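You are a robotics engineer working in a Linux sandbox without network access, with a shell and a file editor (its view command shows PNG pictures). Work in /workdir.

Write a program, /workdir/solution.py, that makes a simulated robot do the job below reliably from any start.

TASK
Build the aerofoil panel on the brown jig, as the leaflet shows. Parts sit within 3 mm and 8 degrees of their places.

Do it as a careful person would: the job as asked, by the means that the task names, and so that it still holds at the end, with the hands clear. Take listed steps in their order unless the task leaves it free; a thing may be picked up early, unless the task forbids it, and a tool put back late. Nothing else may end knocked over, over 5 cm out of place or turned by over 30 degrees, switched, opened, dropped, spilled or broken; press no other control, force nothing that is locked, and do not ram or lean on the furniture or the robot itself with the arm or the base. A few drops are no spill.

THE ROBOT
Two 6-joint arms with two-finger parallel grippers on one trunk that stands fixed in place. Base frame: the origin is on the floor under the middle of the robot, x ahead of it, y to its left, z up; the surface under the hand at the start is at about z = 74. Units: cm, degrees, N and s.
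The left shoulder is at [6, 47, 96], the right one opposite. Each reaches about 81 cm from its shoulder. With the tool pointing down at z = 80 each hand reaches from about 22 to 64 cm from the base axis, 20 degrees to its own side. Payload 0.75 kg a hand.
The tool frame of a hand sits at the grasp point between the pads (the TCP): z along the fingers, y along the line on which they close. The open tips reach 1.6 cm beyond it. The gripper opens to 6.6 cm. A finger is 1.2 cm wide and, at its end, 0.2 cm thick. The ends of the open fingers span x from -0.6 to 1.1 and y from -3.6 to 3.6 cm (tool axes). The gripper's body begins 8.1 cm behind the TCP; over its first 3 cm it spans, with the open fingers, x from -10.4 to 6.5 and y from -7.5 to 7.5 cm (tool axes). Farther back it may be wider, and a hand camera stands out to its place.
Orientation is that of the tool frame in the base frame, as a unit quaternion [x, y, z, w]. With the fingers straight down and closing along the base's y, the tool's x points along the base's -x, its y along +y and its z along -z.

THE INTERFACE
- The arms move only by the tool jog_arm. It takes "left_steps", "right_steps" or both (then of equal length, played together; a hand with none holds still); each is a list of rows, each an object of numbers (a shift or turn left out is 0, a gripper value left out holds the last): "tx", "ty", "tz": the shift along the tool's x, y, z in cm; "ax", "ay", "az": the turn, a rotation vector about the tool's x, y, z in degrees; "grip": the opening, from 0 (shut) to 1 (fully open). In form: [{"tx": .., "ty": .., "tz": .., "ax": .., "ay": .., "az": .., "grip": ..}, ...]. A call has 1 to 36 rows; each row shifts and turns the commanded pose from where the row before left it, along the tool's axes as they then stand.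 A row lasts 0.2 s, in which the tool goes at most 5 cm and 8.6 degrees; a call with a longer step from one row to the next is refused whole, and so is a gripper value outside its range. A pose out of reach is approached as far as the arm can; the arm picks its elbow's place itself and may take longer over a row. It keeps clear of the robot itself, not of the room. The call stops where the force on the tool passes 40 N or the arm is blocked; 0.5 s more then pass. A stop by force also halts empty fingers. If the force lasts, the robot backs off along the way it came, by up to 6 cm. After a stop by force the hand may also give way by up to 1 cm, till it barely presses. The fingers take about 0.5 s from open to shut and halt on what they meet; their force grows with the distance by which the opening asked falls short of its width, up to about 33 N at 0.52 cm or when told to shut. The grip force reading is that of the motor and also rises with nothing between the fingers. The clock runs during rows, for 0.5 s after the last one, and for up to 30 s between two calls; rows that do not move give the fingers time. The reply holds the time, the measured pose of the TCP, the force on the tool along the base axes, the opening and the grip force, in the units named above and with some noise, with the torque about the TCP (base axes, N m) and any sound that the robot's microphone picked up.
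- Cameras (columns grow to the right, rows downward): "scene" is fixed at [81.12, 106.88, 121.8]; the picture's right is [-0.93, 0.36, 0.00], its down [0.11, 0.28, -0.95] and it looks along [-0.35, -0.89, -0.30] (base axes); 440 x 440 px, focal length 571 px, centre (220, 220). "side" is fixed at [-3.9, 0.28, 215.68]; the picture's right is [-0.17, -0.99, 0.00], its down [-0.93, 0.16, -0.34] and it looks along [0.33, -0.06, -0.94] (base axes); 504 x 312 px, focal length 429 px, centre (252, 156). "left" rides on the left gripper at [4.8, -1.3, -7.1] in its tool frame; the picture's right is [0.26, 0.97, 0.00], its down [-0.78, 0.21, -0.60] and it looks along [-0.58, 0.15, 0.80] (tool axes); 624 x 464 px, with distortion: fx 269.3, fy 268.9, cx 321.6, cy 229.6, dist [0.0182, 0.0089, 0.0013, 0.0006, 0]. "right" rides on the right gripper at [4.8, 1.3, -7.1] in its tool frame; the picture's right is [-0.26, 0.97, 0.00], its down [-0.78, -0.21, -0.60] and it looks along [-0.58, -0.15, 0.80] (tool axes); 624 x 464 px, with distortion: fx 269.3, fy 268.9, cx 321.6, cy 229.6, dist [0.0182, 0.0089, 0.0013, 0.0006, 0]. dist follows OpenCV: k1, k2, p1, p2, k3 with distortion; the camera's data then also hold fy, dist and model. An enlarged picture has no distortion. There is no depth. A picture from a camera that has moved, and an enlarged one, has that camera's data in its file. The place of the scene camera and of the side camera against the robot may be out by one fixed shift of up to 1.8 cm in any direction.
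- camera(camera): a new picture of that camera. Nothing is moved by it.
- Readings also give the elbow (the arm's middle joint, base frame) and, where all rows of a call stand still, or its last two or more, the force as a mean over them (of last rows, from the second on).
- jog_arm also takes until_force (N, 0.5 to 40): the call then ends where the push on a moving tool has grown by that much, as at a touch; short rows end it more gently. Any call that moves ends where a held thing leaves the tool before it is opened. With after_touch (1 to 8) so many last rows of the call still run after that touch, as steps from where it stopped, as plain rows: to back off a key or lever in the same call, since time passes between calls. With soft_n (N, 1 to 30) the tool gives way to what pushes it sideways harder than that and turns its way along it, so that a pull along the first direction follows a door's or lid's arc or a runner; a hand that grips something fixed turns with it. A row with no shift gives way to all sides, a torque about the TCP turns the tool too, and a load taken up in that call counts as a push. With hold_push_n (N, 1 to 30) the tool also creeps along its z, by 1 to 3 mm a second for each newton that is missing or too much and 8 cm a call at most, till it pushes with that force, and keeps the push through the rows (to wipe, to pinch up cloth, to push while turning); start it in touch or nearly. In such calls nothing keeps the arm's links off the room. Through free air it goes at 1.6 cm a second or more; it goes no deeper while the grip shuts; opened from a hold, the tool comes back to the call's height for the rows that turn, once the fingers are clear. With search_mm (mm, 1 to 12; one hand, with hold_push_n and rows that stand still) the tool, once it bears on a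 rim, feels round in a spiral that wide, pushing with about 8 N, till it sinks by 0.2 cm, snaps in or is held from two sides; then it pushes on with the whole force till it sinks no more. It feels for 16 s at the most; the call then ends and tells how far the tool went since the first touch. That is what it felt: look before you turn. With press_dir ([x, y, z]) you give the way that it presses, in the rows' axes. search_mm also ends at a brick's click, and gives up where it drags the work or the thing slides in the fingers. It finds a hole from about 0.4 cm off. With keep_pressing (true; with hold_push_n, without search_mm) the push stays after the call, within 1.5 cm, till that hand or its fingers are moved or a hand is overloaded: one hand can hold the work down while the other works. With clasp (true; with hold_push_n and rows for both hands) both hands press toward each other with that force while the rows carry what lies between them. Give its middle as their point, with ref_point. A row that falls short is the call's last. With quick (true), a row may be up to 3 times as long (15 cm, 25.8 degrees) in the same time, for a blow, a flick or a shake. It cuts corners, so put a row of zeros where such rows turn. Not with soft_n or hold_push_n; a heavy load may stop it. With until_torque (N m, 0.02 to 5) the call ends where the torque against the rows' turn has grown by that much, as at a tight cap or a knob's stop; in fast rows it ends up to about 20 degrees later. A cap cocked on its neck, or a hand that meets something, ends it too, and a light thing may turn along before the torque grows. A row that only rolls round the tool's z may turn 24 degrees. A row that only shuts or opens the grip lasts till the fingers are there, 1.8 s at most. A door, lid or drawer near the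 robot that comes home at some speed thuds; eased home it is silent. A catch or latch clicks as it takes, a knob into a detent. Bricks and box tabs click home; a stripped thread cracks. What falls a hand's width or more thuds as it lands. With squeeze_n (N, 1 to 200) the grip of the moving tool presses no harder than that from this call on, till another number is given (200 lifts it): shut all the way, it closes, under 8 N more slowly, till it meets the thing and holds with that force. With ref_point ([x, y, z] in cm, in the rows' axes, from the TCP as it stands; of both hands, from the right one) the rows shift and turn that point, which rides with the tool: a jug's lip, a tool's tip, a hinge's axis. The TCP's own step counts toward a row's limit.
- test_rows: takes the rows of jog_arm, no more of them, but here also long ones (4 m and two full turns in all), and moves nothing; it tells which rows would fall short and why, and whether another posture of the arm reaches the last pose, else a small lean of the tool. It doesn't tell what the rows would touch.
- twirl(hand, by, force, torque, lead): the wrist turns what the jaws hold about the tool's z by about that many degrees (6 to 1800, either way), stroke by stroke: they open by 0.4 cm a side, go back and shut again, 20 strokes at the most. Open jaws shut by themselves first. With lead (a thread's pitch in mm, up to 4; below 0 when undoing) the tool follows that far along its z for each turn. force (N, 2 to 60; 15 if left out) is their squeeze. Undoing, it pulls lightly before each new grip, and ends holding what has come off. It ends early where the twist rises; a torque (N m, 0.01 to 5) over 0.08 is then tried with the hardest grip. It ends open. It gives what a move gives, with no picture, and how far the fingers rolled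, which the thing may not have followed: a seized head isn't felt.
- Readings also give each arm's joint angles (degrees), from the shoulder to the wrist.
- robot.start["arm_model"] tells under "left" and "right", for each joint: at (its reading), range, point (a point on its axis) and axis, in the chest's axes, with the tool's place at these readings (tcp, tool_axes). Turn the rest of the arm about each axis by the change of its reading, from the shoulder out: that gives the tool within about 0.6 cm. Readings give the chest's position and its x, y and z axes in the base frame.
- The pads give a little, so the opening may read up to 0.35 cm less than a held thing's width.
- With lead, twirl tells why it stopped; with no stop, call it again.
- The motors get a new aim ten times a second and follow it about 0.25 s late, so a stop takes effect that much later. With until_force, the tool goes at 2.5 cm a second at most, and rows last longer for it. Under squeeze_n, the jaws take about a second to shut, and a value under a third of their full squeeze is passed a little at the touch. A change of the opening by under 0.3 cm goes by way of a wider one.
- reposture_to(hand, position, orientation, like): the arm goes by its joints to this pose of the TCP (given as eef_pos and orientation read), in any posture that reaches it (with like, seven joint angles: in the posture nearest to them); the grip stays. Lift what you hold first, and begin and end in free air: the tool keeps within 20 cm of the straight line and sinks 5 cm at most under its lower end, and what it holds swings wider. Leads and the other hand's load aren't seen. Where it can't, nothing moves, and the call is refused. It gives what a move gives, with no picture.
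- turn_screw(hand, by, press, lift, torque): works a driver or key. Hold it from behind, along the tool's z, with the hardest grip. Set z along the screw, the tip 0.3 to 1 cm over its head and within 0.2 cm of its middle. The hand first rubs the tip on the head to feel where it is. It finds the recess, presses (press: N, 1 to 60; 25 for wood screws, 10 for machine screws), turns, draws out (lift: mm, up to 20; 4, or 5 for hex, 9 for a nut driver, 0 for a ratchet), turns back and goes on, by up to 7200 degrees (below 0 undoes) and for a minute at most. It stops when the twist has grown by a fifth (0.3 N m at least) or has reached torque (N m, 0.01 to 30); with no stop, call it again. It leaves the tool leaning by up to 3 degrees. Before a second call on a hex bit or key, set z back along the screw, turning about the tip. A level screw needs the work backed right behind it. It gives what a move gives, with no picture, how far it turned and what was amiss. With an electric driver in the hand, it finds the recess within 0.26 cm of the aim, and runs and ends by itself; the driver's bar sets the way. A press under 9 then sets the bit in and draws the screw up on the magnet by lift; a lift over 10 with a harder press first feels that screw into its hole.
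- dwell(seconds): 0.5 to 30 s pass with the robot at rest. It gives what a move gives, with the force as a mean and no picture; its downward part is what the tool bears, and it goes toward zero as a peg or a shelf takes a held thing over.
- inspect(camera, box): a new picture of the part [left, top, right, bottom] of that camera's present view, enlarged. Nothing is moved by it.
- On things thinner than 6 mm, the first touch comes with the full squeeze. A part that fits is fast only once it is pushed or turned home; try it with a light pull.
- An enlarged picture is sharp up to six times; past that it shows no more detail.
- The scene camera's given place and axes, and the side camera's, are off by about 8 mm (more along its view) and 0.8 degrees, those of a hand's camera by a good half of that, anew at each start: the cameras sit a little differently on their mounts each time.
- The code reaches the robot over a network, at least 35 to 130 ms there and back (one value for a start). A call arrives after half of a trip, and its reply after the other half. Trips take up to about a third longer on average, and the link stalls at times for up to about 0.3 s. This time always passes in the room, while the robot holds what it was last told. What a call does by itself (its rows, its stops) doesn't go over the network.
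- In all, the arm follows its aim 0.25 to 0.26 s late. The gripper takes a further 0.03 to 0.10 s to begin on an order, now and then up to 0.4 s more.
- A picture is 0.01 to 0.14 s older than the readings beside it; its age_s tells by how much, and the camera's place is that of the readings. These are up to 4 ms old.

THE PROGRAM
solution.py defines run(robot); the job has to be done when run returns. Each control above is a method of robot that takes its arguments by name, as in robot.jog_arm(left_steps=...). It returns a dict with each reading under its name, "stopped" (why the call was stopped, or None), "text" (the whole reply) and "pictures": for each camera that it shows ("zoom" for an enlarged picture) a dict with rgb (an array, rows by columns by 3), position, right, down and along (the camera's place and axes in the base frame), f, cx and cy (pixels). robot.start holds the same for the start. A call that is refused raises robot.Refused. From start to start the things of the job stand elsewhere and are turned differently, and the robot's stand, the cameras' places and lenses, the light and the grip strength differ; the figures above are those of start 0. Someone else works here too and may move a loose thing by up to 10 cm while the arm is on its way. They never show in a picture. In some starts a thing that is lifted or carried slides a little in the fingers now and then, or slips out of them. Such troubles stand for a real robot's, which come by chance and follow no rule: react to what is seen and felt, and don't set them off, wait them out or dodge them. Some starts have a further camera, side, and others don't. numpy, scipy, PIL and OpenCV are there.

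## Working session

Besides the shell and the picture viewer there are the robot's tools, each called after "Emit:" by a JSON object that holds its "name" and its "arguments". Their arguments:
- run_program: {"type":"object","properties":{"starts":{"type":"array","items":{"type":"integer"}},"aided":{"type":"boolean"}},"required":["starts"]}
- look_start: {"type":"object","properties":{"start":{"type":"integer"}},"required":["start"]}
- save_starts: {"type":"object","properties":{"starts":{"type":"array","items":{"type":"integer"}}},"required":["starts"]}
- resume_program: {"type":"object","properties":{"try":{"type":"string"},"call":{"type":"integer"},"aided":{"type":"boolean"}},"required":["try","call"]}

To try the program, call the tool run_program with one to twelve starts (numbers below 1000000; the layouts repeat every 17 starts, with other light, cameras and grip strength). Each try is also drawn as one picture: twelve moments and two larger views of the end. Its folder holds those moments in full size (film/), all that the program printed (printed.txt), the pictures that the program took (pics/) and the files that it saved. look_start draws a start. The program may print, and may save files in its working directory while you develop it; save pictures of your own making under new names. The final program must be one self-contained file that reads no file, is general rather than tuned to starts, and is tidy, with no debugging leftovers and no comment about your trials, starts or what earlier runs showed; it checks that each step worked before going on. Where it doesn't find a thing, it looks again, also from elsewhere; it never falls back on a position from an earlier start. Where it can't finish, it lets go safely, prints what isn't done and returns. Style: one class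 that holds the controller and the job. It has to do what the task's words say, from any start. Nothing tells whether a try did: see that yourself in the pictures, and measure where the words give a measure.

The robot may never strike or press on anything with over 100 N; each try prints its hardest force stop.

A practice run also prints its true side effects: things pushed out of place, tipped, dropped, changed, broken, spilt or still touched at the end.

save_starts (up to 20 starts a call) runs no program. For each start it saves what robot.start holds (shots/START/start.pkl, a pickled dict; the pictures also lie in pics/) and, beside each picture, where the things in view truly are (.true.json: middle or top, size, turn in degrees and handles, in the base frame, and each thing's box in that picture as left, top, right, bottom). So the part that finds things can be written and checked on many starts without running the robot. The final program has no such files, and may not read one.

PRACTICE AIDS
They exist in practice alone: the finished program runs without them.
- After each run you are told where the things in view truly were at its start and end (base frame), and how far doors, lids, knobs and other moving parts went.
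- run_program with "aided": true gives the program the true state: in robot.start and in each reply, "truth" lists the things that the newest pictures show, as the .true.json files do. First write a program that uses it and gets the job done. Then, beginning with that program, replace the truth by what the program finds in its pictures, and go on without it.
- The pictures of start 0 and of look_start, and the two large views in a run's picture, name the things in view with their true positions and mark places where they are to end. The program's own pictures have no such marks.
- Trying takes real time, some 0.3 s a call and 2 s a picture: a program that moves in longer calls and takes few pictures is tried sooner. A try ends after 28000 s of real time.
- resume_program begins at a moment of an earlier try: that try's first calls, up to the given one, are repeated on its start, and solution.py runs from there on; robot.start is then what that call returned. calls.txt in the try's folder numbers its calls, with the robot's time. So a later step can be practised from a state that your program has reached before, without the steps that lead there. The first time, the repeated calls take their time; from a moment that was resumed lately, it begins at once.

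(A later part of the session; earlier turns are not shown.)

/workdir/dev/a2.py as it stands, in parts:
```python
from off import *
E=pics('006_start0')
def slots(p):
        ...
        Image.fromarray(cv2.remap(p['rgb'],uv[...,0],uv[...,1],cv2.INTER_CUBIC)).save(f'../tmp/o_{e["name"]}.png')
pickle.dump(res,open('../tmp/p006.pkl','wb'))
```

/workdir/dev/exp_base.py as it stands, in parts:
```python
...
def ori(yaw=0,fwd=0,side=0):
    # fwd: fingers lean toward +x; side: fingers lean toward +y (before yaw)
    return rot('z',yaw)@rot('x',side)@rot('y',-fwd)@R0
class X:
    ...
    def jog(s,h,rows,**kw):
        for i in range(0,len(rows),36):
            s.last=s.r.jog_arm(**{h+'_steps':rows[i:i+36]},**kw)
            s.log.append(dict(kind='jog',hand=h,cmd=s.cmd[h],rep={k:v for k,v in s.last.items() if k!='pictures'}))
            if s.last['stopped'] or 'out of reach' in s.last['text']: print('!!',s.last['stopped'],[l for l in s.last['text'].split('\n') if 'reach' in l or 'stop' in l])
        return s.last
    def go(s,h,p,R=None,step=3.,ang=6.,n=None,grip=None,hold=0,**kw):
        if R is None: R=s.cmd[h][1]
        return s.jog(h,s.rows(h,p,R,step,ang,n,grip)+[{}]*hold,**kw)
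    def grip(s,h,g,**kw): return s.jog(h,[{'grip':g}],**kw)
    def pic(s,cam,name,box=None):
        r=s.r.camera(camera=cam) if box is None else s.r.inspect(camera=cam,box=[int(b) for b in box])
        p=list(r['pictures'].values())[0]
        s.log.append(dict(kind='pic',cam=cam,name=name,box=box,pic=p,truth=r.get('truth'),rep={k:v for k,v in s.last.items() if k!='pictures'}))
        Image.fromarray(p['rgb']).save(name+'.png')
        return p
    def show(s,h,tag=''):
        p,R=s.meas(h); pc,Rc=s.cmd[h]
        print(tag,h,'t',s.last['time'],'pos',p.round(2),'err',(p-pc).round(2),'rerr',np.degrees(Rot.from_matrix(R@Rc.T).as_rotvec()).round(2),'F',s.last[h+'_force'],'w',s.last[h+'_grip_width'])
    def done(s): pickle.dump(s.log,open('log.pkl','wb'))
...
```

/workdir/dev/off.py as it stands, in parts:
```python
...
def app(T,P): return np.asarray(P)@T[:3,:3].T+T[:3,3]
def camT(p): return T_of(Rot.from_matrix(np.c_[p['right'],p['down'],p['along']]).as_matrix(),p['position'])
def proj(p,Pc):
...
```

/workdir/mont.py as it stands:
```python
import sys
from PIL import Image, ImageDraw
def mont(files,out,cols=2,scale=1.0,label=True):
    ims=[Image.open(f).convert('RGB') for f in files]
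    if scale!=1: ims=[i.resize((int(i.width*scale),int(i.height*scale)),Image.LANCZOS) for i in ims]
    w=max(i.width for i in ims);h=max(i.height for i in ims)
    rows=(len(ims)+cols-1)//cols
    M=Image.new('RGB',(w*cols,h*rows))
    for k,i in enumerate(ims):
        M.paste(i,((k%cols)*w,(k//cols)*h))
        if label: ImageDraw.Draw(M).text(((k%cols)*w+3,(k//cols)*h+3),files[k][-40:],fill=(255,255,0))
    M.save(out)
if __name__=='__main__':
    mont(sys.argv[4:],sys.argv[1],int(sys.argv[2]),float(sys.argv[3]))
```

View /workdir/tmp/o_r01.png

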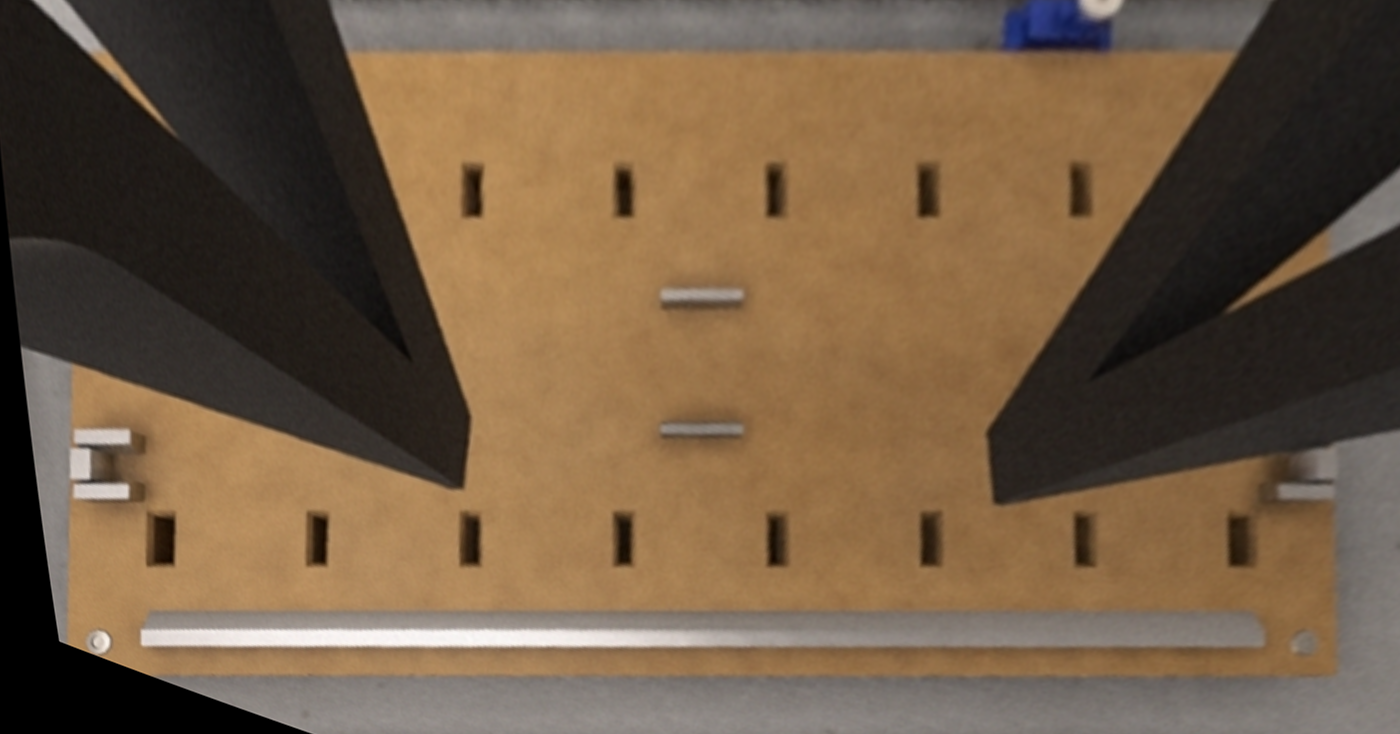

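```bash
cd /workdir; cat > dev/p0_geom.py <<'EOF'
"""Builds the aerofoil panel on its jig with two soft arms that are steered by their hand cameras."""
import cv2
import numpy as np
from scipy.optimize import least_squares
from scipy.spatial.transform import Rotation


# ---------------------------------------------------------------- poses (4 x 4 matrices, cm)

def pose(p=(0, 0, 0), R=None):
    T = np.eye(4)
    T[:3, 3] = p
    if R is not None:
        T[:3, :3] = R
    return T


def shift(x=0.0, y=0.0, z=0.0):
    return pose((x, y, z))


def spin(axis, degrees):
    return pose(R=Rotation.from_euler(axis, degrees, degrees=True).as_matrix())


def inv(T):
    return pose(-T[:3, :3].T @ T[:3, 3], T[:3, :3].T)


def exp6(v):
    return pose(v[:3], Rotation.from_rotvec(v[3:]).as_matrix())


def log6(T):
    return np.r_[T[:3, 3], Rotation.from_matrix(T[:3, :3]).as_rotvec()]


def carry(T, points):
    return np.asarray(points, float) @ T[:3, :3].T + T[:3, 3]


def unit(v):
    v = np.asarray(v, float)
    return v / np.maximum(np.linalg.norm(v, axis=-1, keepdims=True), 1e-12)


def angle_between(A, B):
    return np.degrees(np.linalg.norm(log6(inv(A) @ B)[3:]))


def heading(T):
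    return np.degrees(np.arctan2(T[1, 0], T[0, 0]))


def wrap(degrees):
    return (degrees + 180.0) % 360.0 - 180.0


# ---------------------------------------------------------------- shapes

def ear_clip(polygon):
    """Index triples that fill a plane polygon."""
    P = np.asarray(polygon, float)

    def side(a, b, c):
        return (b[0] - a[0]) * (c[..., 1] - a[1]) - (b[1] - a[1]) * (c[..., 0] - a[0])

    left = list(range(len(P)))
    if sum(side(P[0], P[i], P[i + 1]) for i in range(1, len(P) - 1)) < 0:
        left.reverse()
    triples = []
    while len(left) > 3:
        for k in range(len(left)):
            a, b, c = left[k - 1], left[k], left[(k + 1) % len(left)]
            rest = P[[i for i in left if i not in (a, b, c)]]
            inside = (side(P[a], P[b], rest) > 0) & (side(P[b], P[c], rest) > 0) & (side(P[c], P[a], rest) > 0)
            if side(P[a], P[b], P[c]) >= 0 and not inside.any():
                break
        triples.append((a, b, c))
        del left[k]
    return triples + [tuple(left)]


class Shape:
    """A rigid thing: triangles that hide what is behind them, and edges that a picture can show."""

    def __init__(self):
        self.triangles = np.zeros((0, 3, 3))
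        self.edges = np.zeros((0, 4, 3))      # two ends and the normals of the two faces
        self.sharp = np.zeros(0, bool)        # others show only as an outline

    def add_edges(self, rows, sharp):
        self.edges = np.concatenate([self.edges, np.array(rows, float).reshape(-1, 4, 3)])
        self.sharp = np.r_[self.sharp, np.broadcast_to(sharp, len(rows))]

    def add_face(self, ring):
        ring = np.asarray(ring, float)
        normal = np.cross(ring, np.roll(ring, -1, 0)).sum(0)
        flat = np.delete(ring, np.argmax(abs(normal)), 1)
        self.triangles = np.concatenate([self.triangles, ring[np.array(ear_clip(flat))]])

    def loft(self, a, b, caps=(True, True), rims=(True, True), hollow=False, seams=True):
        """The solid between two rings of points, or the hole between them."""
        a, b = np.asarray(a, float), np.asarray(b, float)
        axis = unit(np.cross(a, np.roll(a, -1, 0)).sum(0))
        if axis @ (b.mean(0) - a.mean(0)) < 0:
            a, b, axis = a[::-1], b[::-1], -axis
        a2, b2 = np.roll(a, -1, 0), np.roll(b, -1, 0)
        walls = unit(np.cross(b2 - a, b - a2)) * (-1 if hollow else 1)
        before = np.roll(walls, 1, 0)
        self.triangles = np.concatenate([self.triangles, np.stack([a, a2, b2], 1), np.stack([a, b2, b], 1)])
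        if seams:
            self.add_edges(np.stack([a, b, before, walls], 1), (before * walls).sum(1) < 0.85)
        for ring, nxt, normal, cap, rim in ((a, a2, -axis, caps[0], rims[0]), (b, b2, axis, caps[1], rims[1])):
            if rim:
                other = walls if rim == "foot" else np.broadcast_to(normal, walls.shape)
                self.add_edges(np.stack([ring, nxt, walls, other], 1), True)
            if cap:
                self.add_face(ring)
        return self

    def box(self, x, y, z, standing=False):
        return self.loft(rectangle(x, y, z[0]), rectangle(x, y, z[1]), rims=("foot" if standing else True, True))

    def prism(self, profile, y, **options):
        """A profile in x and z, drawn out along y."""
        return self.loft([(u, y[0], w) for u, w in profile], [(u, y[1], w) for u, w in profile], **options)

    def points(self, step):
        """Points along the edges, with the number of the edge that each lies on."""
        a, b = self.edges[:, 0], self.edges[:, 1]
        counts = np.maximum(1, np.round(np.linalg.norm(b - a, axis=1) / step)).astype(int)
        index = np.repeat(np.arange(len(a)), counts)
        t = (np.arange(len(index)) - (np.cumsum(counts) - counts)[index] + 0.5) / counts[index]
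        return a[index] + t[:, None] * (b - a)[index], index


def rectangle(x, y, z):
    return [(x[0], y[0], z), (x[1], y[0], z), (x[1], y[1], z), (x[0], y[1], z)]


def circle(u, v, radius, n=16):
    t = np.arange(n) * 2 * np.pi / n
    return np.c_[u + radius * np.cos(t), v + radius * np.sin(t)]


def level(ring, z):
    return [(u, v, z) for u, v in ring]


def span(middle, half):
    return middle - half, middle + half


# ---------------------------------------------------------------- pictures

class View:
    """One picture, without distortion, and the place of its camera as the robot reads it."""

    maps = {}

    def __init__(self, picture):
        self.f, self.centre = float(picture["f"]), np.array([picture["cx"], picture["cy"]]) - 0.5
        axes = np.c_[picture["right"], picture["down"], picture["along"]]
        self.read = pose(picture["position"], Rotation.from_matrix(axes).as_matrix())
        self.rgb = picture["rgb"].astype(np.float32)
        self.height, self.width = self.rgb.shape[:2]
        self.valid = np.ones((self.height, self.width), np.uint8)
        if "dist" in picture:
            key = (self.f, picture["fy"], *self.centre, *picture["dist"])
            if key not in View.maps:
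                K = np.array([[self.f, 0, self.centre[0]], [0, picture["fy"], self.centre[1]], [0, 0, 1]])
                ideal = K.copy()
                ideal[1, 1] = self.f
                View.maps[key] = cv2.initUndistortRectifyMap(
                    K, np.array(picture["dist"], float), None, ideal, (self.width, self.height), cv2.CV_32FC1)
            self.rgb = cv2.remap(self.rgb, *View.maps[key], cv2.INTER_CUBIC, borderMode=cv2.BORDER_REPLICATE)
            self.valid = cv2.remap(self.valid, *View.maps[key], cv2.INTER_NEAREST)
        self.valid = cv2.erode(self.valid, np.ones((7, 7), np.uint8), borderValue=0)
        self.tone = np.log(cv2.GaussianBlur(np.maximum(self.rgb, 0), (0, 0), 0.6) + 25.0)

    def pixel(self, points):
        """Pixels of points that are given in the camera's frame."""
        return self.f * points[..., :2] / np.maximum(points[..., 2:], 1e-3) + self.centre

    def ray(self, pixels):
        flat = (np.asarray(pixels, float) - self.centre) / self.f
        return np.concatenate([flat, np.ones(flat.shape[:-1] + (1,))], -1)

    def inside(self, pixels):
        u, v = np.round(np.clip(pixels, -1, 9999)).astype(int).T
        ok = (u >= 0) & (v >= 0) & (u < self.width) & (v < self.height)
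        ok[ok] = self.valid[v[ok], u[ok]] > 0
        return ok

    @staticmethod
    def sample(image, pixels):
        grid = np.asarray(pixels, np.float32)
        flat = grid.reshape(len(grid), -1, 2)
        values = cv2.remap(image, flat[..., 0], flat[..., 1], cv2.INTER_LINEAR, borderMode=cv2.BORDER_REPLICATE)
        return values.reshape(grid.shape[:-1] + image.shape[2:])

    def steps_across(self, pixels, normals, reach):
        """For each point the three clearest colour steps along its normal: offsets and strengths."""
        offsets = np.arange(-reach - 1.5, reach + 1.6, 0.5)
        along = normals[:, ::-1] * [1, -1]
        line = pixels[:, None] + offsets[:, None] * normals[:, None]
        tone = sum(self.sample(self.tone, line + k * along[:, None]) for k in (-1.2, 0, 1.2)) / 3
        slope = np.exp(tone[:, 2:]) - np.exp(tone[:, :-2])
        scale = np.exp(cv2.blur(tone, (9, 1))[:, 1:-1])
        size = np.linalg.norm(slope, axis=2)
        strength = np.linalg.norm((slope + 1.5 * (slope - slope.mean(2, keepdims=True))) / scale, axis=2)
        before, here, after = size[:, :-2], size[:, 1:-1], size[:, 2:]
        peaks = np.where((here >= before) & (here > after), strength[:, 1:-1], 0)
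        exact = offsets[2:-2] + 0.25 * (before - after) / np.minimum(before - 2 * here + after, -1e-9)
        best = np.argsort(-peaks, axis=1)[:, :3]
        return np.take_along_axis(exact, best, 1), np.take_along_axis(peaks, best, 1)


def hidden(points, triangles, slack=0.04):
    """Which points lie behind a triangle; both are given in the camera's frame."""
    result = np.zeros(len(points), bool)
    triangles = triangles[triangles[:, :, 2].max(1) > 0.5]
    if not len(points) or not len(triangles):
        return result
    flat = (points[:, :2] / points[:, 2:]).astype(np.float32)
    corners = triangles[:, :, :2] / np.maximum(triangles[:, :, 2:], 1e-3)
    low, high = corners.min(1).astype(np.float32), corners.max(1).astype(np.float32)
    i, j = np.nonzero((flat[:, :1] >= low[:, 0]) & (flat[:, :1] <= high[:, 0])
                      & (flat[:, 1:] >= low[:, 1]) & (flat[:, 1:] <= high[:, 1]))
    a, b, c = triangles[:, 0], triangles[:, 1], triangles[:, 2]
    sides = np.stack([np.cross(a, b), np.cross(b, c), np.cross(c, a)], 1)
    volume = (sides[:, 0] * c).sum(1)
    weights = np.einsum("nkd,nd->nk", sides[j], points[i]) / np.where(abs(volume) < 1e-9, np.inf, volume)[j, None]
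    behind = (weights.min(1) > 0) & (weights.sum(1) > 1 + slack / np.linalg.norm(points[i], axis=1))
    result[i[behind]] = True
    return result


def seen_edges(view, shape, place, screens, step):
    """Points on the edges that the camera sees of a shape, and their normals in the picture.

    The shape's place and the triangles that may hide it are given in the camera's frame."""
    points, index = shape.points(step)
    edges = shape.edges[index]
    toward = unit(inv(place)[:3, 3] - points)
    facing = np.stack([(edges[:, 2] * toward).sum(1), (edges[:, 3] * toward).sum(1)], 1)
    keep = (facing.max(1) > 0.03) & (shape.sharp[index] | (facing.min(1) <= 0.03))
    seen = carry(place, points)
    keep &= (seen[:, 2] > 2) & view.inside(view.pixel(seen))
    keep[keep] = ~hidden(seen[keep], screens)
    ahead = carry(place, points + 0.01 * unit(edges[:, 1] - edges[:, 0]))
    tangent = view.pixel(ahead) - view.pixel(seen)
    keep &= np.linalg.norm(tangent, axis=1) * seen[:, 2] / view.f > 0.002
    return points[keep], unit(tangent[keep])[:, ::-1] * [1, -1], np.nonzero(keep)[0]
EOF
cat > dev/ofit.py <<'EOF'
# offline: bundle adjustment of shapes and cameras on edges
import pickle,sys
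from p0_geom import *
from PIL import Image
np.set_printoptions(precision=3,suppress=True,linewidth=200)
def pics(run): return [e for e in pickle.load(open(f'/workdir/runs/{run}/log.pkl','rb')) if e['kind']=='pic']
def tool_read(e,h=None):
    h=h or e['cam']; return pose(e['rep'][h+'_eef_pos'],Rotation.from_quat(e['rep'][h+'_orientation']).as_matrix())
def mask_fingers(v):
    d=(cv2.GaussianBlur(v.rgb,(0,0),1).max(2)<62).astype(np.uint8)
    k=max(3,int(v.f/269*11))
    d=cv2.morphologyEx(d,cv2.MORPH_OPEN,np.ones((k,k),np.uint8))
    n,lab,st,_=cv2.connectedComponentsWithStats(d)
    m=np.isin(lab,[i for i in range(1,n) if st[i,4]>4000]).astype(np.uint8)
    v.valid&=1-cv2.dilate(m,np.ones((k+2,k+2),np.uint8))
def draw(v,items,name=None,scale=2,step=0.1,screens=None):
    im=cv2.resize(np.clip(v.rgb,0,255).astype(np.uint8),None,fx=scale,fy=scale,interpolation=cv2.INTER_CUBIC)
    if screens is None: screens=np.concatenate([carry(T,s.triangles) for s,T in items])
    for k,(s,T) in enumerate(items):
        P,N,_=seen_edges(v,s,T,screens,step)
        for u in (v.pixel(carry(T,P))+.5)*scale-.5: im[int(round(u[1])),int(round(u[0]))]=[(0,255,0),(255,0,255),(0,255,255),(255,255,0)][k%4]
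    if name: Image.fromarray(im).save(name)
    return im
def pair_points(S0,S1,idx,t): return S1.edges[idx,0]+t[:,None]*(S1.edges[idx,1]-S1.edges[idx,0])
def bundle(make,par,free,views,Ts,reaches=(5,3,2,2),step=.25,move=True,minS=.05,extra=None,verbose=True):
    """Ts: shape pose in each camera"""
    par=dict(par);Ts=list(Ts)
    for reach in reaches:
        S=make(par);obs=[]
        allP,allI=S.points(step); e=S.edges[allI]; allT=np.linalg.norm(allP-e[:,0],axis=1)/np.maximum(np.linalg.norm(e[:,1]-e[:,0],axis=1),1e-9)
        D=[]
        for k in free:
            q=dict(par);q[k]+=1e-4;D.append((pair_points(S,make(q),allI,allT)-allP)/1e-4)
        D=np.array(D).reshape(len(free),len(allP),3)
        for k,(v,T) in enumerate(zip(views,Ts)):
            scr=carry(T,S.triangles)
            if extra: scr=np.concatenate([scr,extra[k]])
            P,N,sel=seen_edges(v,S,T,scr,step)
            if not len(P): obs.append(None);continue
            C=carry(T,P);uv=v.pixel(C);z=max(1,(v.f/269)**.7)
            o,s=v.steps_across(uv,N,reach*z)
            g=np.c_[N,-(N*C[:,:2]).sum(1)/C[:,2]]*(v.f/C[:,2:])@T[:3,:3]
            obs.append((o/z,s,np.c_[g,np.cross(P,g)]/z,np.einsum('knd,nd->nk',D[:,sel],g)/z))
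        nv=len(views);x=np.zeros(6*nv+len(free))
        for it in range(12):
            sig=max(.35,reach*.6*.75**it);H=np.eye(len(x))*1e-2;b=np.zeros(len(x));st=[]
            if not move: H[:6*nv,:6*nv]+=np.eye(6*nv)*1e12
            for k,ob in enumerate(obs):
                if ob is None: st.append((0,0,0));continue
                o,s,J,K=ob;ii=np.r_[6*k:6*k+6,6*nv:len(x)];A=np.c_[J,K]
                r=o-(A@x[ii])[:,None];w=np.minimum(s/.15,1)*(s>minS)*np.exp(-.5*(r/sig)**2/2);j=w.argmax(1);a=np.arange(len(j));r=r[a,j];w=w[a,j]
                H[np.ix_(ii,ii)]+=A.T@(A*w[:,None]);b[ii]+=A.T@(w*r);st.append((len(r),(w>.2).mean(),np.sqrt((w*r*r).sum()/max(w.sum(),1e-9))))
            x+=np.linalg.solve(H,b)
        Ts=[T@exp6(x[6*k:6*k+6]) for k,T in enumerate(Ts)]
        for i,k in enumerate(free): par[k]+=x[6*nv+i]
    sd=np.sqrt(np.diag(np.linalg.inv(H)))[6*nv:]*.3
    if verbose:
        print(' '.join(f'{k}={par[k]:.3f}({s:.3f})' for k,s in zip(free,sd)))
        print(' '.join(f'[{n} {a:.2f} {r:.2f}]' for n,a,r in st))
    return par,Ts
EOF
cat > dev/a3.py <<'EOF'
from ofit import *
def make(p):
    S=Shape()
    S.loft(rectangle((p['x0'],p['x1']),span(0,p['hy']),-p['h']),rectangle((p['x0'],p['x1']),span(0,p['hy']),0),caps=(False,False),rims=('foot',True))
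    for i in range(8):
        for x,l in ((p['sx0'],p['sl0']),(p['sx1'],p['sl1'])):
            y=(i-3.5)*4.6;w=p['swe'] if i in(0,7) else p['sw']
            S.loft(rectangle(span(x,l),span(y,w),-p['cd']),rectangle(span(x,l+p['c']),span(y,w+p['c']),0),caps=(False,False),rims=('foot',True),hollow=True,seams=False)
    S.prism([(p['f0'],0),(p['f1'],0),(p['f2'],p['fh']),(p['f3'],p['fh'])],span(0,p['fy']))
    for x in (p['t0'],p['t1']): S.box(span(x,p['tw']),span(0,p['ty']),(0,p['th']),True)
    for sg in (-1,1):
        for s2 in (-1,1):
            S.box(sorted((p['cx']+s2*p['ci'],p['cx']+s2*p['co'])),sorted((sg*p['cy0'],sg*p['cy1'])),(0,p['ch']),True)
        S.box(span(p['cx'],p['ew']),sorted((sg*p['ey0'],sg*p['ey1'])),(0,p['eh']),True)
    return S
par=dict(x0=-9.3,x1=9.45,hy=19,h=1.5,sx0=-5.2,sx1=5.2,sl0=.7,sl1=.7,sw=.24,swe=.34,c=.1,cd=.1,f0=-8.4,f1=-7.4,f2=-7.9,f3=-8.4,fh=.6,fy=16.5,t0=-1.9,t1=2.1,tw=.15,ty=1.2,th=.4,cx=-2.95,ci=.6,co=1.,cy0=16.7,cy1=18.3,ch=.8,ew=.45,ey0=17.8,ey1=18.4,eh=.8)
if __name__=='__main__':
    E=pics('006_start0');P=pickle.load(open('../tmp/p006.pkl','rb'))
    E=[e for e in E if e['name'] in P];V=[View(e['pic']) for e in E]
    for v in V: mask_fingers(v)
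    Ts=[inv(P[e['name']])@shift(48,-8,75.5) for e in E]
    par,Ts=bundle(make,par,['x0','x1','hy','sx1'],V,Ts,(5,4,3))
    free=[k for k in par if k not in('sx0','c','cd')]
    par,Ts=bundle(make,par,free,V,Ts,(4,4,3,2,2))
    pickle.dump((par,{e['name']:T for e,T in zip(E,Ts)}),open('../tmp/j006.pkl','wb'))
    k=[e['name'] for e in E].index('l04');draw(V[k],[(make(par),Ts[k])],'../tmp/m.png')
EOF
cd dev; time python3 a3.py
```

```text
x0=-9.309(0.001) x1=9.641(0.002) hy=18.978(0.001) sx1=5.371(0.002)
[1651 0.68 0.37] [1354 0.77 0.35] [1088 0.70 0.34] [758 0.61 0.38] [894 0.56 0.31] [509 0.79 0.31] [1036 0.67 0.33] [1115 0.78 0.29] [881 0.73 0.31] [828 0.83 0.28] [1197 0.70 0.38] [854 0.74 0.33] [1027 0.70 0.31] [907 0.74 0.32] [1626 0.68 0.36] [1239 0.75 0.35] [906 0.65 0.37] [771 0.57 0.34] [985 0.78 0.35] [1485 0.77 0.29] [1133 0.76 0.29]
x0=-9.295(0.001) x1=9.669(0.002) hy=18.970(0.001) h=1.877(0.005) sx1=5.393(0.002) sl0=0.731(0.001) sl1=0.723(0.001) sw=0.224(0.000) swe=0.228(0.001) f0=-8.312(0.001) f1=-7.345(0.001) f2=-7.927(0.001) f3=-8.405(0.001) fh=0.382(0.002) fy=16.494(0.003) t0=-2.006(0.002) t1=1.988(0.002) tw=0.150(0.001) ty=1.207(0.002) th=0.473(0.003) cx=-3.099(0.001) ci=0.596(0.002) co=1.006(0.001) cy0=16.692(0.002) cy1=18.300(0.003) ch=0.720(0.003) ew=0.610(0.003) ey0=17.821(0.003) ey1=18.403(0.004) eh=0.719(0.004)
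[1678 0.89 0.22] [1362 0.86 0.23] [1105 0.89 0.24] [722 0.84 0.25] [918 0.83 0.26] [521 0.86 0.27] [989 0.83 0.23] [1117 0.87 0.23] [878 0.87 0.25] [833 0.88 0.21] [1113 0.88 0.23] [856 0.84 0.23] [1024 0.79 0.23] [904 0.82 0.23] [1656 0.89 0.22] [1254 0.91 0.22] [905 0.89 0.27] [791 0.83 0.27] [978 0.84 0.23] [1500 0.85 0.22] [1141 0.83 0.24]
real	0m3.539s
user	0m4.331s
sys	0m0.248s
```

View /workdir/tmp/m.png

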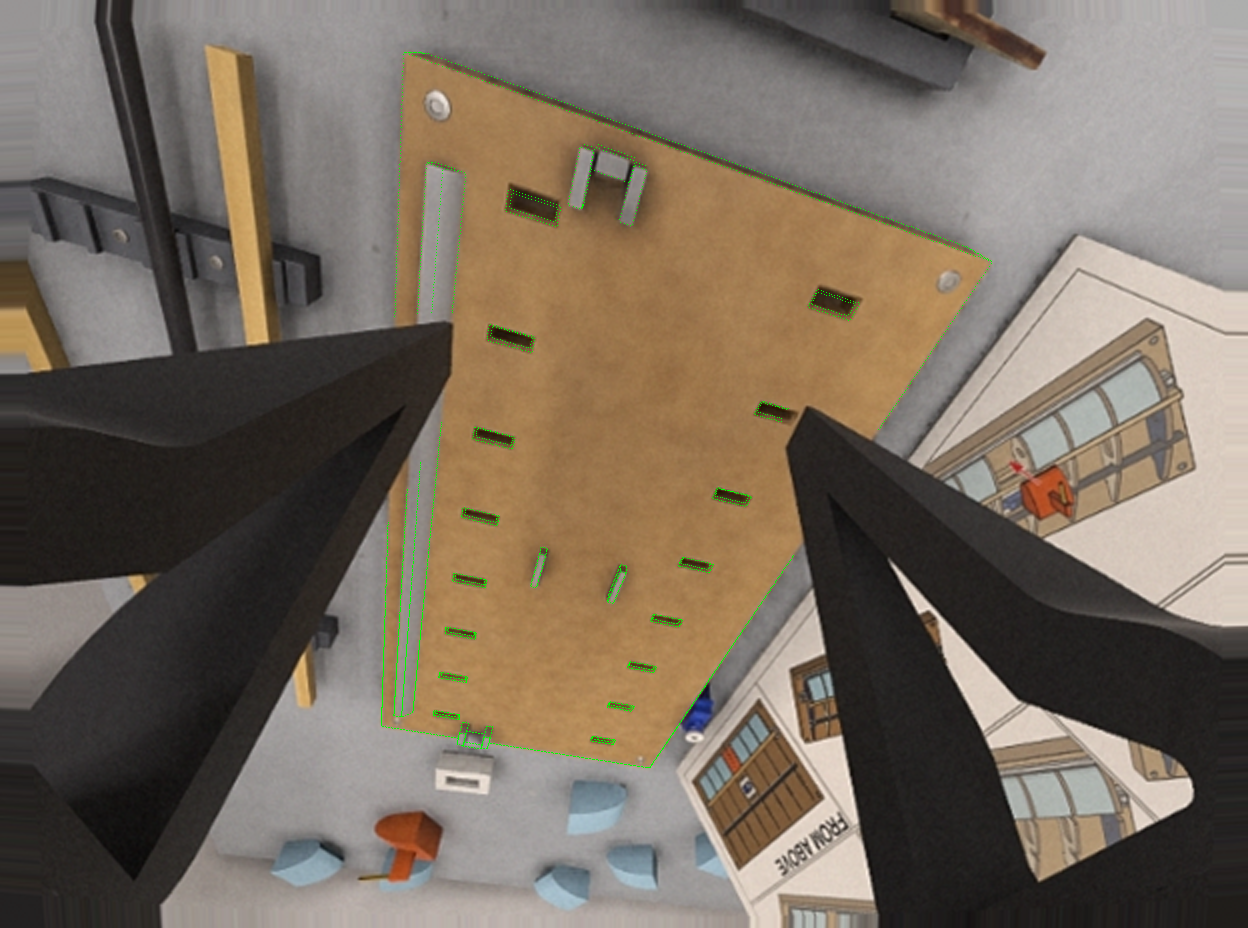

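```bash
cd /workdir; cat > dev/e3.py <<'EOF'
def run(robot):
    x=X(robot); t0=time.time()
    x.go('right',[40,-45,90],ori(0,-10))
    x.go('left',[35,30,92],ori(0,-10))
    for h in ('right','left'):
        for g in (1,.75,.5,.25,0):
            x.grip(h,g); x.jog(h,[{},{}]); print(h,g,x.last[h+'_grip_width'],x.last[h+'_gripper_force']); x.pic(h,f'{h[0]}f{int(g*100)}')
            if g in(1,0): x.pic(h,f'{h[0]}z{int(g*100)}',[180,80,470,295])
    x.grip('right',.3); x.grip('left',1)
    x.go('right',[38,-12,88],ori(0,0),hold=2)
    x.go('left',[38,18,98],ori(0,0));x.go('left',[38,12,90],ori(-90,55),hold=2);x.pic('left','s0'); x.show('left'); x.show('right')
    x.go('right',[38,-12,88],ori(90,0),hold=2);x.pic('left','s1')
    x.grip('right',1);x.pic('left','s2')
    x.grip('right',0);x.pic('left','s3')
    # friction
    x.go('left',[30,25,100],ori())
    x.go('right',[44,-14,84],ori(0,20),hold=2)
    p0=np.array([44,-14,84.])
    for ax in range(3):
        d=np.eye(3)[ax]
        for s in list(np.arange(.2,1.7,.2))+list(np.arange(1.4,-1.7,-.2))+list(np.arange(-1.4,.1,.2)):
            x.go('right',p0+s*d)
    x.done()
EOF
cat dev/exp_base.py dev/e3.py > solution.py
```

```text
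(no output)
```

Emit:
{"name": "run_program", "arguments": {"starts": [0]}}

```text
start 0: the program ran to its end; ended at 138 s after 146 calls; force stops 0; side effects: none; picture: runs/008_start0/film.png
truly, at the start (base frame, cm): plywood rib middle [48.0, 34.1, 76.3], turned -90.0 degrees; plywood rib middle [48.0, 31.5, 76.3], turned -90.0 degrees; end rib middle [48.0, 28.9, 76.3], turned -90.0 degrees; plywood rib middle [48.0, 26.3, 76.3], turned -90.0 degrees; plywood rib middle [48.0, 23.7, 76.3], turned -90.0 degrees; plywood rib middle [48.0, 21.1, 76.3], turned -90.0 degrees; end rib middle [48.0, 18.5, 76.3], turned -90.0 degrees; plywood rib middle [48.0, 15.9, 76.3], turned -90.0 degrees; spruce spar middle [26.0, -8.5, 74.4], turned -88.0 degrees; spruce spar middle [35.1, -8.0, 75.6], turned -90.0 degrees; carbon tube middle [32.2, -8.0, 75.6], turned -90.0 degrees; foam nose block middle [58.3, -56.4, 75.3], turned -106.0 degrees; foam nose block middle [71.0, -41.4, 75.3], turned 154.0 degrees; foam nose block middle [33.4, -57.6, 75.3], turned 123.0 degrees; foam nose block middle [57.2, -36.3, 75.3], turned 99.0 degrees; foam nose block middle [42.7, -57.1, 75.3], turned 92.0 degrees
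truly, at the end (base frame, cm): plywood rib middle [48.0, 34.1, 76.3], turned -90.0 degrees; plywood rib middle [48.0, 31.5, 76.3], turned -90.0 degrees; end rib middle [48.0, 28.9, 76.3], turned -90.0 degrees; plywood rib middle [48.0, 26.3, 76.3], turned -90.0 degrees; plywood rib middle [48.0, 23.7, 76.3], turned -90.0 degrees; plywood rib middle [48.0, 21.1, 76.3], turned -90.0 degrees; end rib middle [48.0, 18.5, 76.3], turned -90.0 degrees; plywood rib middle [48.0, 15.9, 76.3], turned -90.0 degrees; spruce spar middle [26.0, -8.5, 74.4], turned -88.0 degrees; spruce spar middle [35.1, -8.0, 75.6], turned -90.0 degrees; carbon tube middle [32.2, -8.0, 75.6], turned -90.0 degrees; foam nose block middle [58.3, -56.4, 75.3], turned -106.0 degrees; foam nose block middle [71.0, -41.4, 75.3], turned 154.0 degrees; foam nose block middle [33.4, -57.6, 75.3], turned 123.0 degrees; foam nose block middle [57.2, -36.3, 75.3], turned 99.0 degrees; foam nose block middle [42.7, -57.1, 75.3], turned 92.0 degrees
right 1 6.6 0.1
right 0.75 4.99 0.1
right 0.5 3.3 0.1
right 0.25 1.69 0.0
right 0 0.0 26.2
left 1 6.6 0.1
left 0.75 4.99 0.0
left 0.5 3.3 0.1
left 0.25 1.61 0.1
left 0 0.0 25.6
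 left t 41.3 pos [37.47 11.88 90.2 ] err [-0.53 -0.12  0.2 ] rerr [-0.27  0.32 -0.08] F [-6.8, 2.7, 3.0] w 6.6
 right t 41.3 pos [ 37.98 -12.1   88.18] err [-0.02 -0.1   0.18] rerr [-0.11 -0.11 -0.23] F [-4.8, -6.6, 0.8] w 2.0
```

```bash
cd /workdir; R=runs/008_start0; python3 mont.py tmp/m.png 2 1 $R/rz100.png $R/rz0.png $R/rf25.png $R/s0.png $R/s1.png $R/s2.png
```

```text
(no output)
```

View /workdir/tmp/m.png

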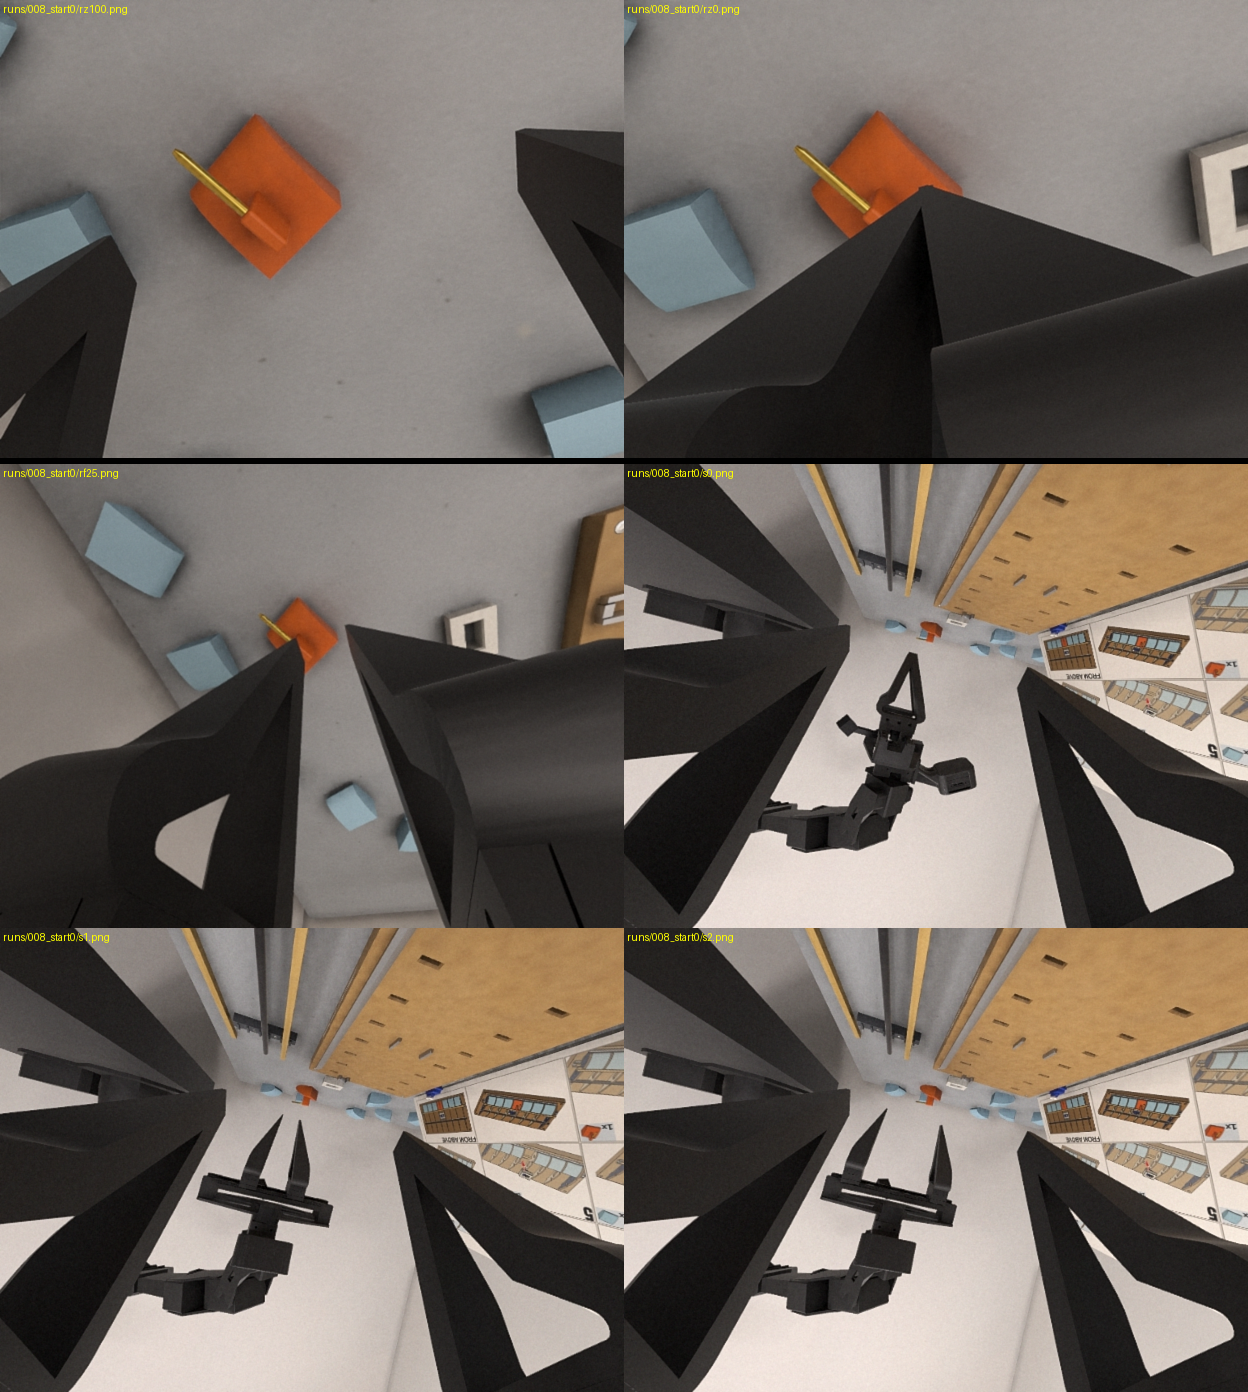

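```bash
cd /workdir; cat > dev/a4.py <<'EOF'
from ofit import *
E={e['name']:e for e in pics('008_start0')}
def grid(im,x0,y0,res,step=1,lab=2):
    H,W=im.shape[:2]
    for a in np.arange(np.ceil(x0),x0+W*res,step):
        u=int((a-x0)/res); im[::4,u]=(0,255,0) if a else (255,0,0)
        if a%lab==0: cv2.putText(im,'%d'%a,(u+1,10),0,.35,(255,255,0))
    for b in np.arange(np.ceil(y0),y0+H*res,step):
        v=int((b-y0)/res); im[v,::4]=(0,255,0) if b else (255,0,0)
        if b%lab==0: cv2.putText(im,'%d'%b,(0,v-1),0,.35,(255,255,0))
    return im
def ortho(v,T,fn,xr,yr,res,gain=1,**k):
    a,b=np.meshgrid(np.arange(*xr,res),np.arange(*yr,res))
    uv=v.pixel(carry(T,np.stack(fn(a,b),-1))).astype(np.float32)
    im=np.clip(cv2.remap(v.rgb,uv[...,0],uv[...,1],cv2.INTER_CUBIC)*gain,0,255).astype(np.uint8)
    return grid(im,xr[0],yr[0],res,**k)
if __name__=='__main__':
    out=[]
    for n,fn in (('s0',lambda a,b:(a,0*a,b)),('s2',lambda a,b:(0*a,a,b))):
        e=E[n];v=View(e['pic']);T=inv(v.read)@tool_read(e,'right')
        out.append(ortho(v,T,fn,(-14,10),(-26,5),.045,1.3))
    e=E['rf100'];v=View(e['pic']);T=inv(v.read)@tool_read(e,'right')
    o2=[ortho(v,T,lambda a,b:(a,0*a+s*3.3,b),(-4,4),(-7,2.5),.015,2.5) for s in (1,-1)]
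    Image.fromarray(np.hstack(out)).save('../tmp/m.png');Image.fromarray(np.hstack(o2)).save('../tmp/m2.png')
    for h in 'rl':
        e=E[h+'f100'];v=View(e['pic']);M=inv(tool_read(e))@v.read;print(M)
EOF
cd dev; python3 a4.py; cat > p1_arm.py <<'EOF'


# ---------------------------------------------------------------- the arms' joints

class Chain:
    """The six joints of one arm: waist, shoulder, elbow, forearm roll, wrist pitch and tool roll."""

    USED = [0, 1, 3, 4, 5, 6]

    def __init__(self, model, chest):
        self.at = np.array(model["at"])[self.USED]
        self.range = np.array(model["range"])[self.USED]
        self.point = np.array(model["point"])[self.USED] + chest
        self.axis = unit(np.array(model["axis"])[self.USED])
        self.tool = pose(np.array(model["tcp"]) + chest, Rotation.from_matrix(np.array(model["tool_axes"]).T).as_matrix())
        self.shoulder = self.point[1]

    def links(self, q):
        turns = Rotation.from_rotvec(self.axis * np.radians(q - self.at)[:, None]).as_matrix()
        T, out = np.eye(4), []
        for R, point in zip(turns, self.point):
            T = T @ pose(point - R @ point, R)
            out.append(T)
        return out

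    def forward(self, q):
        return self.links(q)[-1] @ self.tool

    def jacobian(self, q):
        """The tool's pose, and its shift (cm) and turn (radians) for a degree of each joint."""
        links = self.links(q)
        T = links[-1] @ self.tool
        axes = np.array([L[:3, :3] @ a for L, a in zip(links, self.axis)])
        points = np.array([carry(L, p) for L, p in zip(links, self.point)])
        return T, np.radians(np.r_[np.cross(axes, T[:3, 3] - points).T, axes.T])

    def inverse(self, goal, q):
        """Joint angles near q for a pose, and by how much (cm) they miss it."""
        q, weight = np.array(q, float), np.array([1, 1, 1, 20, 20, 20.0])
        for _ in range(40):
            T, J = self.jacobian(q)
            error = weight * np.r_[goal[:3, 3] - T[:3, 3], Rotation.from_matrix(goal[:3, :3] @ T[:3, :3].T).as_rotvec()]
            miss = np.linalg.norm(error)
            if miss < 1e-4:
                break
            J = J * weight[:, None]
            step = np.linalg.solve(J.T @ J + 1e-4 * min(miss, 1) * np.eye(6), J.T @ error)
            q += step * min(1, 20 / max(abs(step).max(), 1e-9))
            q[2] = max(q[2], 12.0)
        return q, miss
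EOF
cat > a5.py <<'EOF'
from ofit import *
exec(open('p1_arm.py').read())
L=pickle.load(open('/workdir/runs/008_start0/log.pkl','rb'))
st=L[0]['rep'];C=Chain(st['arm_model']['right'],np.array(st['chest position']))
J=[e for e in L if e['kind']=='jog' and e['hand']=='right'][-97:]
for e in J[:66:1]:
    r=e['rep'];q=np.array(r['right_joint angles'])[C.USED];T=tool_read(e,'right')
    qm,_=C.inverse(T,q);qc,_=C.inverse(pose(*e['cmd']),q)
    print(e['cmd'][0].round(1),r['right_eef_pos'],(qm-q).round(1),(qc-qm).round(2),r['right_force'])
EOF
python3 a5.py | awk 'NR%2==1'
```

```text
[[-0.256 -0.777 -0.575  4.751]
 [ 0.967 -0.205 -0.152  1.237]
 [ 0.    -0.595  0.803 -7.038]
 [ 0.     0.     0.     1.   ]]
[[ 0.256 -0.777 -0.575  4.816]
 [ 0.967  0.204  0.154 -1.386]
 [-0.002 -0.595  0.803 -7.093]
 [ 0.     0.     0.     1.   ]]
[ 44. -14.  84.] [44.19, -14.28, 84.24] [-0.   0.   0.1 -0.1 -0.2  0.2] [ 0.36  0.38 -0.18  0.05 -0.04  0.13] [-2.6, -4.7, 2.3]
[ 44.4 -14.   84. ] [44.33, -14.07, 84.24] [-0.  -0.   0.1 -0.1 -0.2  0.1] [-0.02  0.47 -0.34  0.09  0.01 -0.3 ] [-6.9, -7.3, 1.3]
[ 44.8 -14.   84. ] [44.56, -13.82, 84.16] [-0.  -0.   0.  -0.1 -0.1  0. ] [-0.38  0.23 -0.06  0.08 -0.25 -0.38] [-7.9, -7.6, 1.0]
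[ 45.2 -14.   84. ] [44.97, -13.85, 84.12] [-0.  -0.1  0.1 -0.1 -0.1  0.1] [-0.34  0.22 -0.13  0.1  -0.16 -0.37] [-6.8, -7.5, 1.8]
[ 45.6 -14.   84. ] [45.25, -13.88, 84.13] [ 0.  -0.1  0.2 -0.1 -0.2  0.1] [-0.42  0.4  -0.44  0.16 -0.06 -0.52] [-7.6, -6.9, 1.8]
[ 45.2 -14.   84. ] [45.32, -13.88, 84.15] [ 0.  -0.1  0.2 -0.  -0.1  0.1] [ 0.02 -0.08  0.47 -0.16 -0.26  0.09] [2.0, 3.7, 2.2]
[ 44.8 -14.   84. ] [45.17, -14.06, 83.9] [-0.  0.  0.  0.  0.  0.] [ 0.35 -0.62  0.95 -0.2  -0.57  0.13] [4.9, 3.3, -0.1]
[ 44.4 -14.   84. ] [44.68, -14.15, 83.52] [ 0.  -0.   0.1  0.1 -0.1 -0.1] [ 0.36 -1.01  0.9  -0.25 -0.6   0.24] [7.6, 6.3, -2.1]
[ 44. -14.  84.] [44.22, -14.25, 83.24] [-0.1  0.   0.1  0.2  0.  -0. ] [ 0.39 -1.19  0.6  -0.17 -0.3   0.12] [8.7, 7.8, -3.9]
[ 43.6 -14.   84. ] [43.82, -14.29, 83.27] [-0.  -0.   0.1  0.  -0.1 -0. ] [ 0.4  -1.08  0.43 -0.03 -0.16  0.13] [8.7, 8.8, -2.8]
[ 43.2 -14.   84. ] [43.4, -14.28, 83.3] [-0.  -0.   0.1  0.  -0.1  0.1] [ 0.38 -1.05  0.43 -0.03 -0.22  0.  ] [8.7, 7.4, -4.2]
[ 42.8 -14.   84. ] [43.1, -14.23, 83.28] [ 0.  -0.   0.1  0.1 -0.   0. ] [ 0.43 -1.23  0.7  -0.09 -0.29  0.11] [8.2, 7.8, -3.0]
[ 42.4 -14.   84. ] [42.61, -14.21, 83.39] [-0.  -0.1  0.1  0.1 -0.1 -0. ] [ 0.34 -1.03  0.59 -0.12 -0.37  0.18] [8.8, 7.3, -2.7]
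[ 42.8 -14.   84. ] [42.61, -14.2, 83.41] [ 0.   0.   0.1 -0.  -0.1  0.1] [-0.05 -0.61 -0.13  0.08 -0.22 -0.4 ] [1.7, 2.5, -4.1]
[ 43.2 -14.   84. ] [42.84, -13.95, 83.71] [-0.   0.  -0.   0.1  0.  -0.1] [-0.39 -0.18 -0.27  0.09 -0.13 -0.37] [-5.7, -3.8, -1.3]
[ 43.6 -14.   84. ] [43.27, -13.84, 84.09] [-0.  0. -0. -0.  0. -0.] [-0.49  0.23 -0.22  0.22 -0.22 -0.48] [-8.0, -5.2, 0.2]
[ 44. -14.  84.] [43.79, -13.87, 84.17] [-0.1 -0.1 -0.   0.   0.  -0.1] [-0.32  0.26 -0.09  0.06 -0.23 -0.3 ] [-7.7, -6.8, 1.0]
[ 44.  -13.6  84. ] [43.95, -13.73, 84.09] [-0.   0.   0.1  0.  -0.1  0.1] [ 0.02  0.25 -0.26  0.14 -0.08 -0.18] [-6.5, -7.2, 2.3]
[ 44.  -13.2  84. ] [44.13, -13.56, 84.12] [-0.  -0.1  0.1  0.1 -0.1  0.1] [ 0.34  0.3  -0.29  0.14 -0.13  0.03] [-6.4, -7.1, 1.4]
[ 44.  -12.8  84. ] [44.23, -13.19, 84.09] [ 0.  -0.   0.  -0.   0.1 -0.1] [ 0.42  0.16 -0.1   0.17 -0.22  0.24] [-7.1, -8.5, 1.6]
[ 44.  -12.4  84. ] [44.21, -12.73, 84.15] [ 0.  -0.   0.1 -0.  -0.1  0. ] [ 0.35  0.25 -0.16  0.23 -0.12  0.12] [-6.1, -7.4, 0.7]
[ 44.  -12.8  84. ] [44.24, -12.67, 84.14] [-0.  -0.   0.1  0.  -0.1 -0.1] [ 0.06 -0.25  0.73  0.02 -0.37  0.05] [3.0, 2.7, 1.2]
[ 44.  -13.2  84. ] [43.97, -12.89, 83.77] [ 0.  -0.   0.1  0.  -0.1 -0. ] [-0.3  -0.71  0.82 -0.04 -0.48 -0.19] [4.5, 5.7, -1.7]
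[ 44.  -13.6  84. ] [43.86, -13.4, 83.3] [-0.  -0.1  0.1 -0.  -0.1 -0. ] [-0.3  -1.16  0.66 -0.03 -0.38 -0.29] [6.2, 9.0, -4.3]
[ 44. -14.  84.] [43.82, -13.78, 83.32] [-0.  -0.  -0.   0.1 -0.  -0.1] [-0.32 -1.15  0.7  -0.17 -0.5  -0.2 ] [6.9, 8.0, -3.8]
[ 44.  -14.4  84. ] [43.81, -14.25, 83.29] [-0.1 -0.   0.1  0.2 -0.  -0.2] [-0.24 -1.04  0.43 -0.21 -0.22 -0.15] [7.7, 9.0, -4.0]
[ 44.  -14.8  84. ] [43.74, -14.56, 83.32] [-0.1  0.   0.   0.2 -0.1 -0.2] [-0.39 -1.04  0.48 -0.19 -0.32 -0.29] [6.8, 9.4, -4.0]
[ 44.  -15.2  84. ] [43.71, -14.89, 83.38] [-0.  -0.   0.   0.2 -0.  -0.1] [-0.49 -1.03  0.59 -0.19 -0.48 -0.46] [8.1, 8.5, -4.4]
[ 44.  -15.6  84. ] [43.8, -15.3, 83.33] [ 0.  -0.  -0.   0.1 -0.  -0.1] [-0.4  -1.16  0.71 -0.2  -0.44 -0.38] [7.3, 8.8, -4.6]
[ 44.  -15.2  84. ] [43.79, -15.34, 83.35] [ 0.   0.   0.   0.1  0.  -0.1] [-0.05 -0.69 -0.09 -0.09 -0.13 -0.19] [-1.5, -1.6, -2.9]
[ 44.  -14.8  84. ] [44.08, -15.12, 83.76] [ 0.   0.  -0.   0.   0.  -0.1] [ 0.3  -0.24 -0.03  0.01 -0.23  0.05] [-4.5, -5.1, -0.3]
[ 44.  -14.4  84. ] [44.22, -14.76, 84.08] [ 0.1 -0.   0.1 -0.1 -0.   0. ] [ 0.43  0.15 -0.1   0.11 -0.13  0.15] [-5.6, -7.7, 1.6]
[ 44. -14.  84.] [44.21, -14.33, 84.11] [-0.1  0.   0.   0.   0.1 -0. ] [ 0.39  0.16 -0.06  0.1  -0.2   0.13] [-5.6, -7.5, 1.5]
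```

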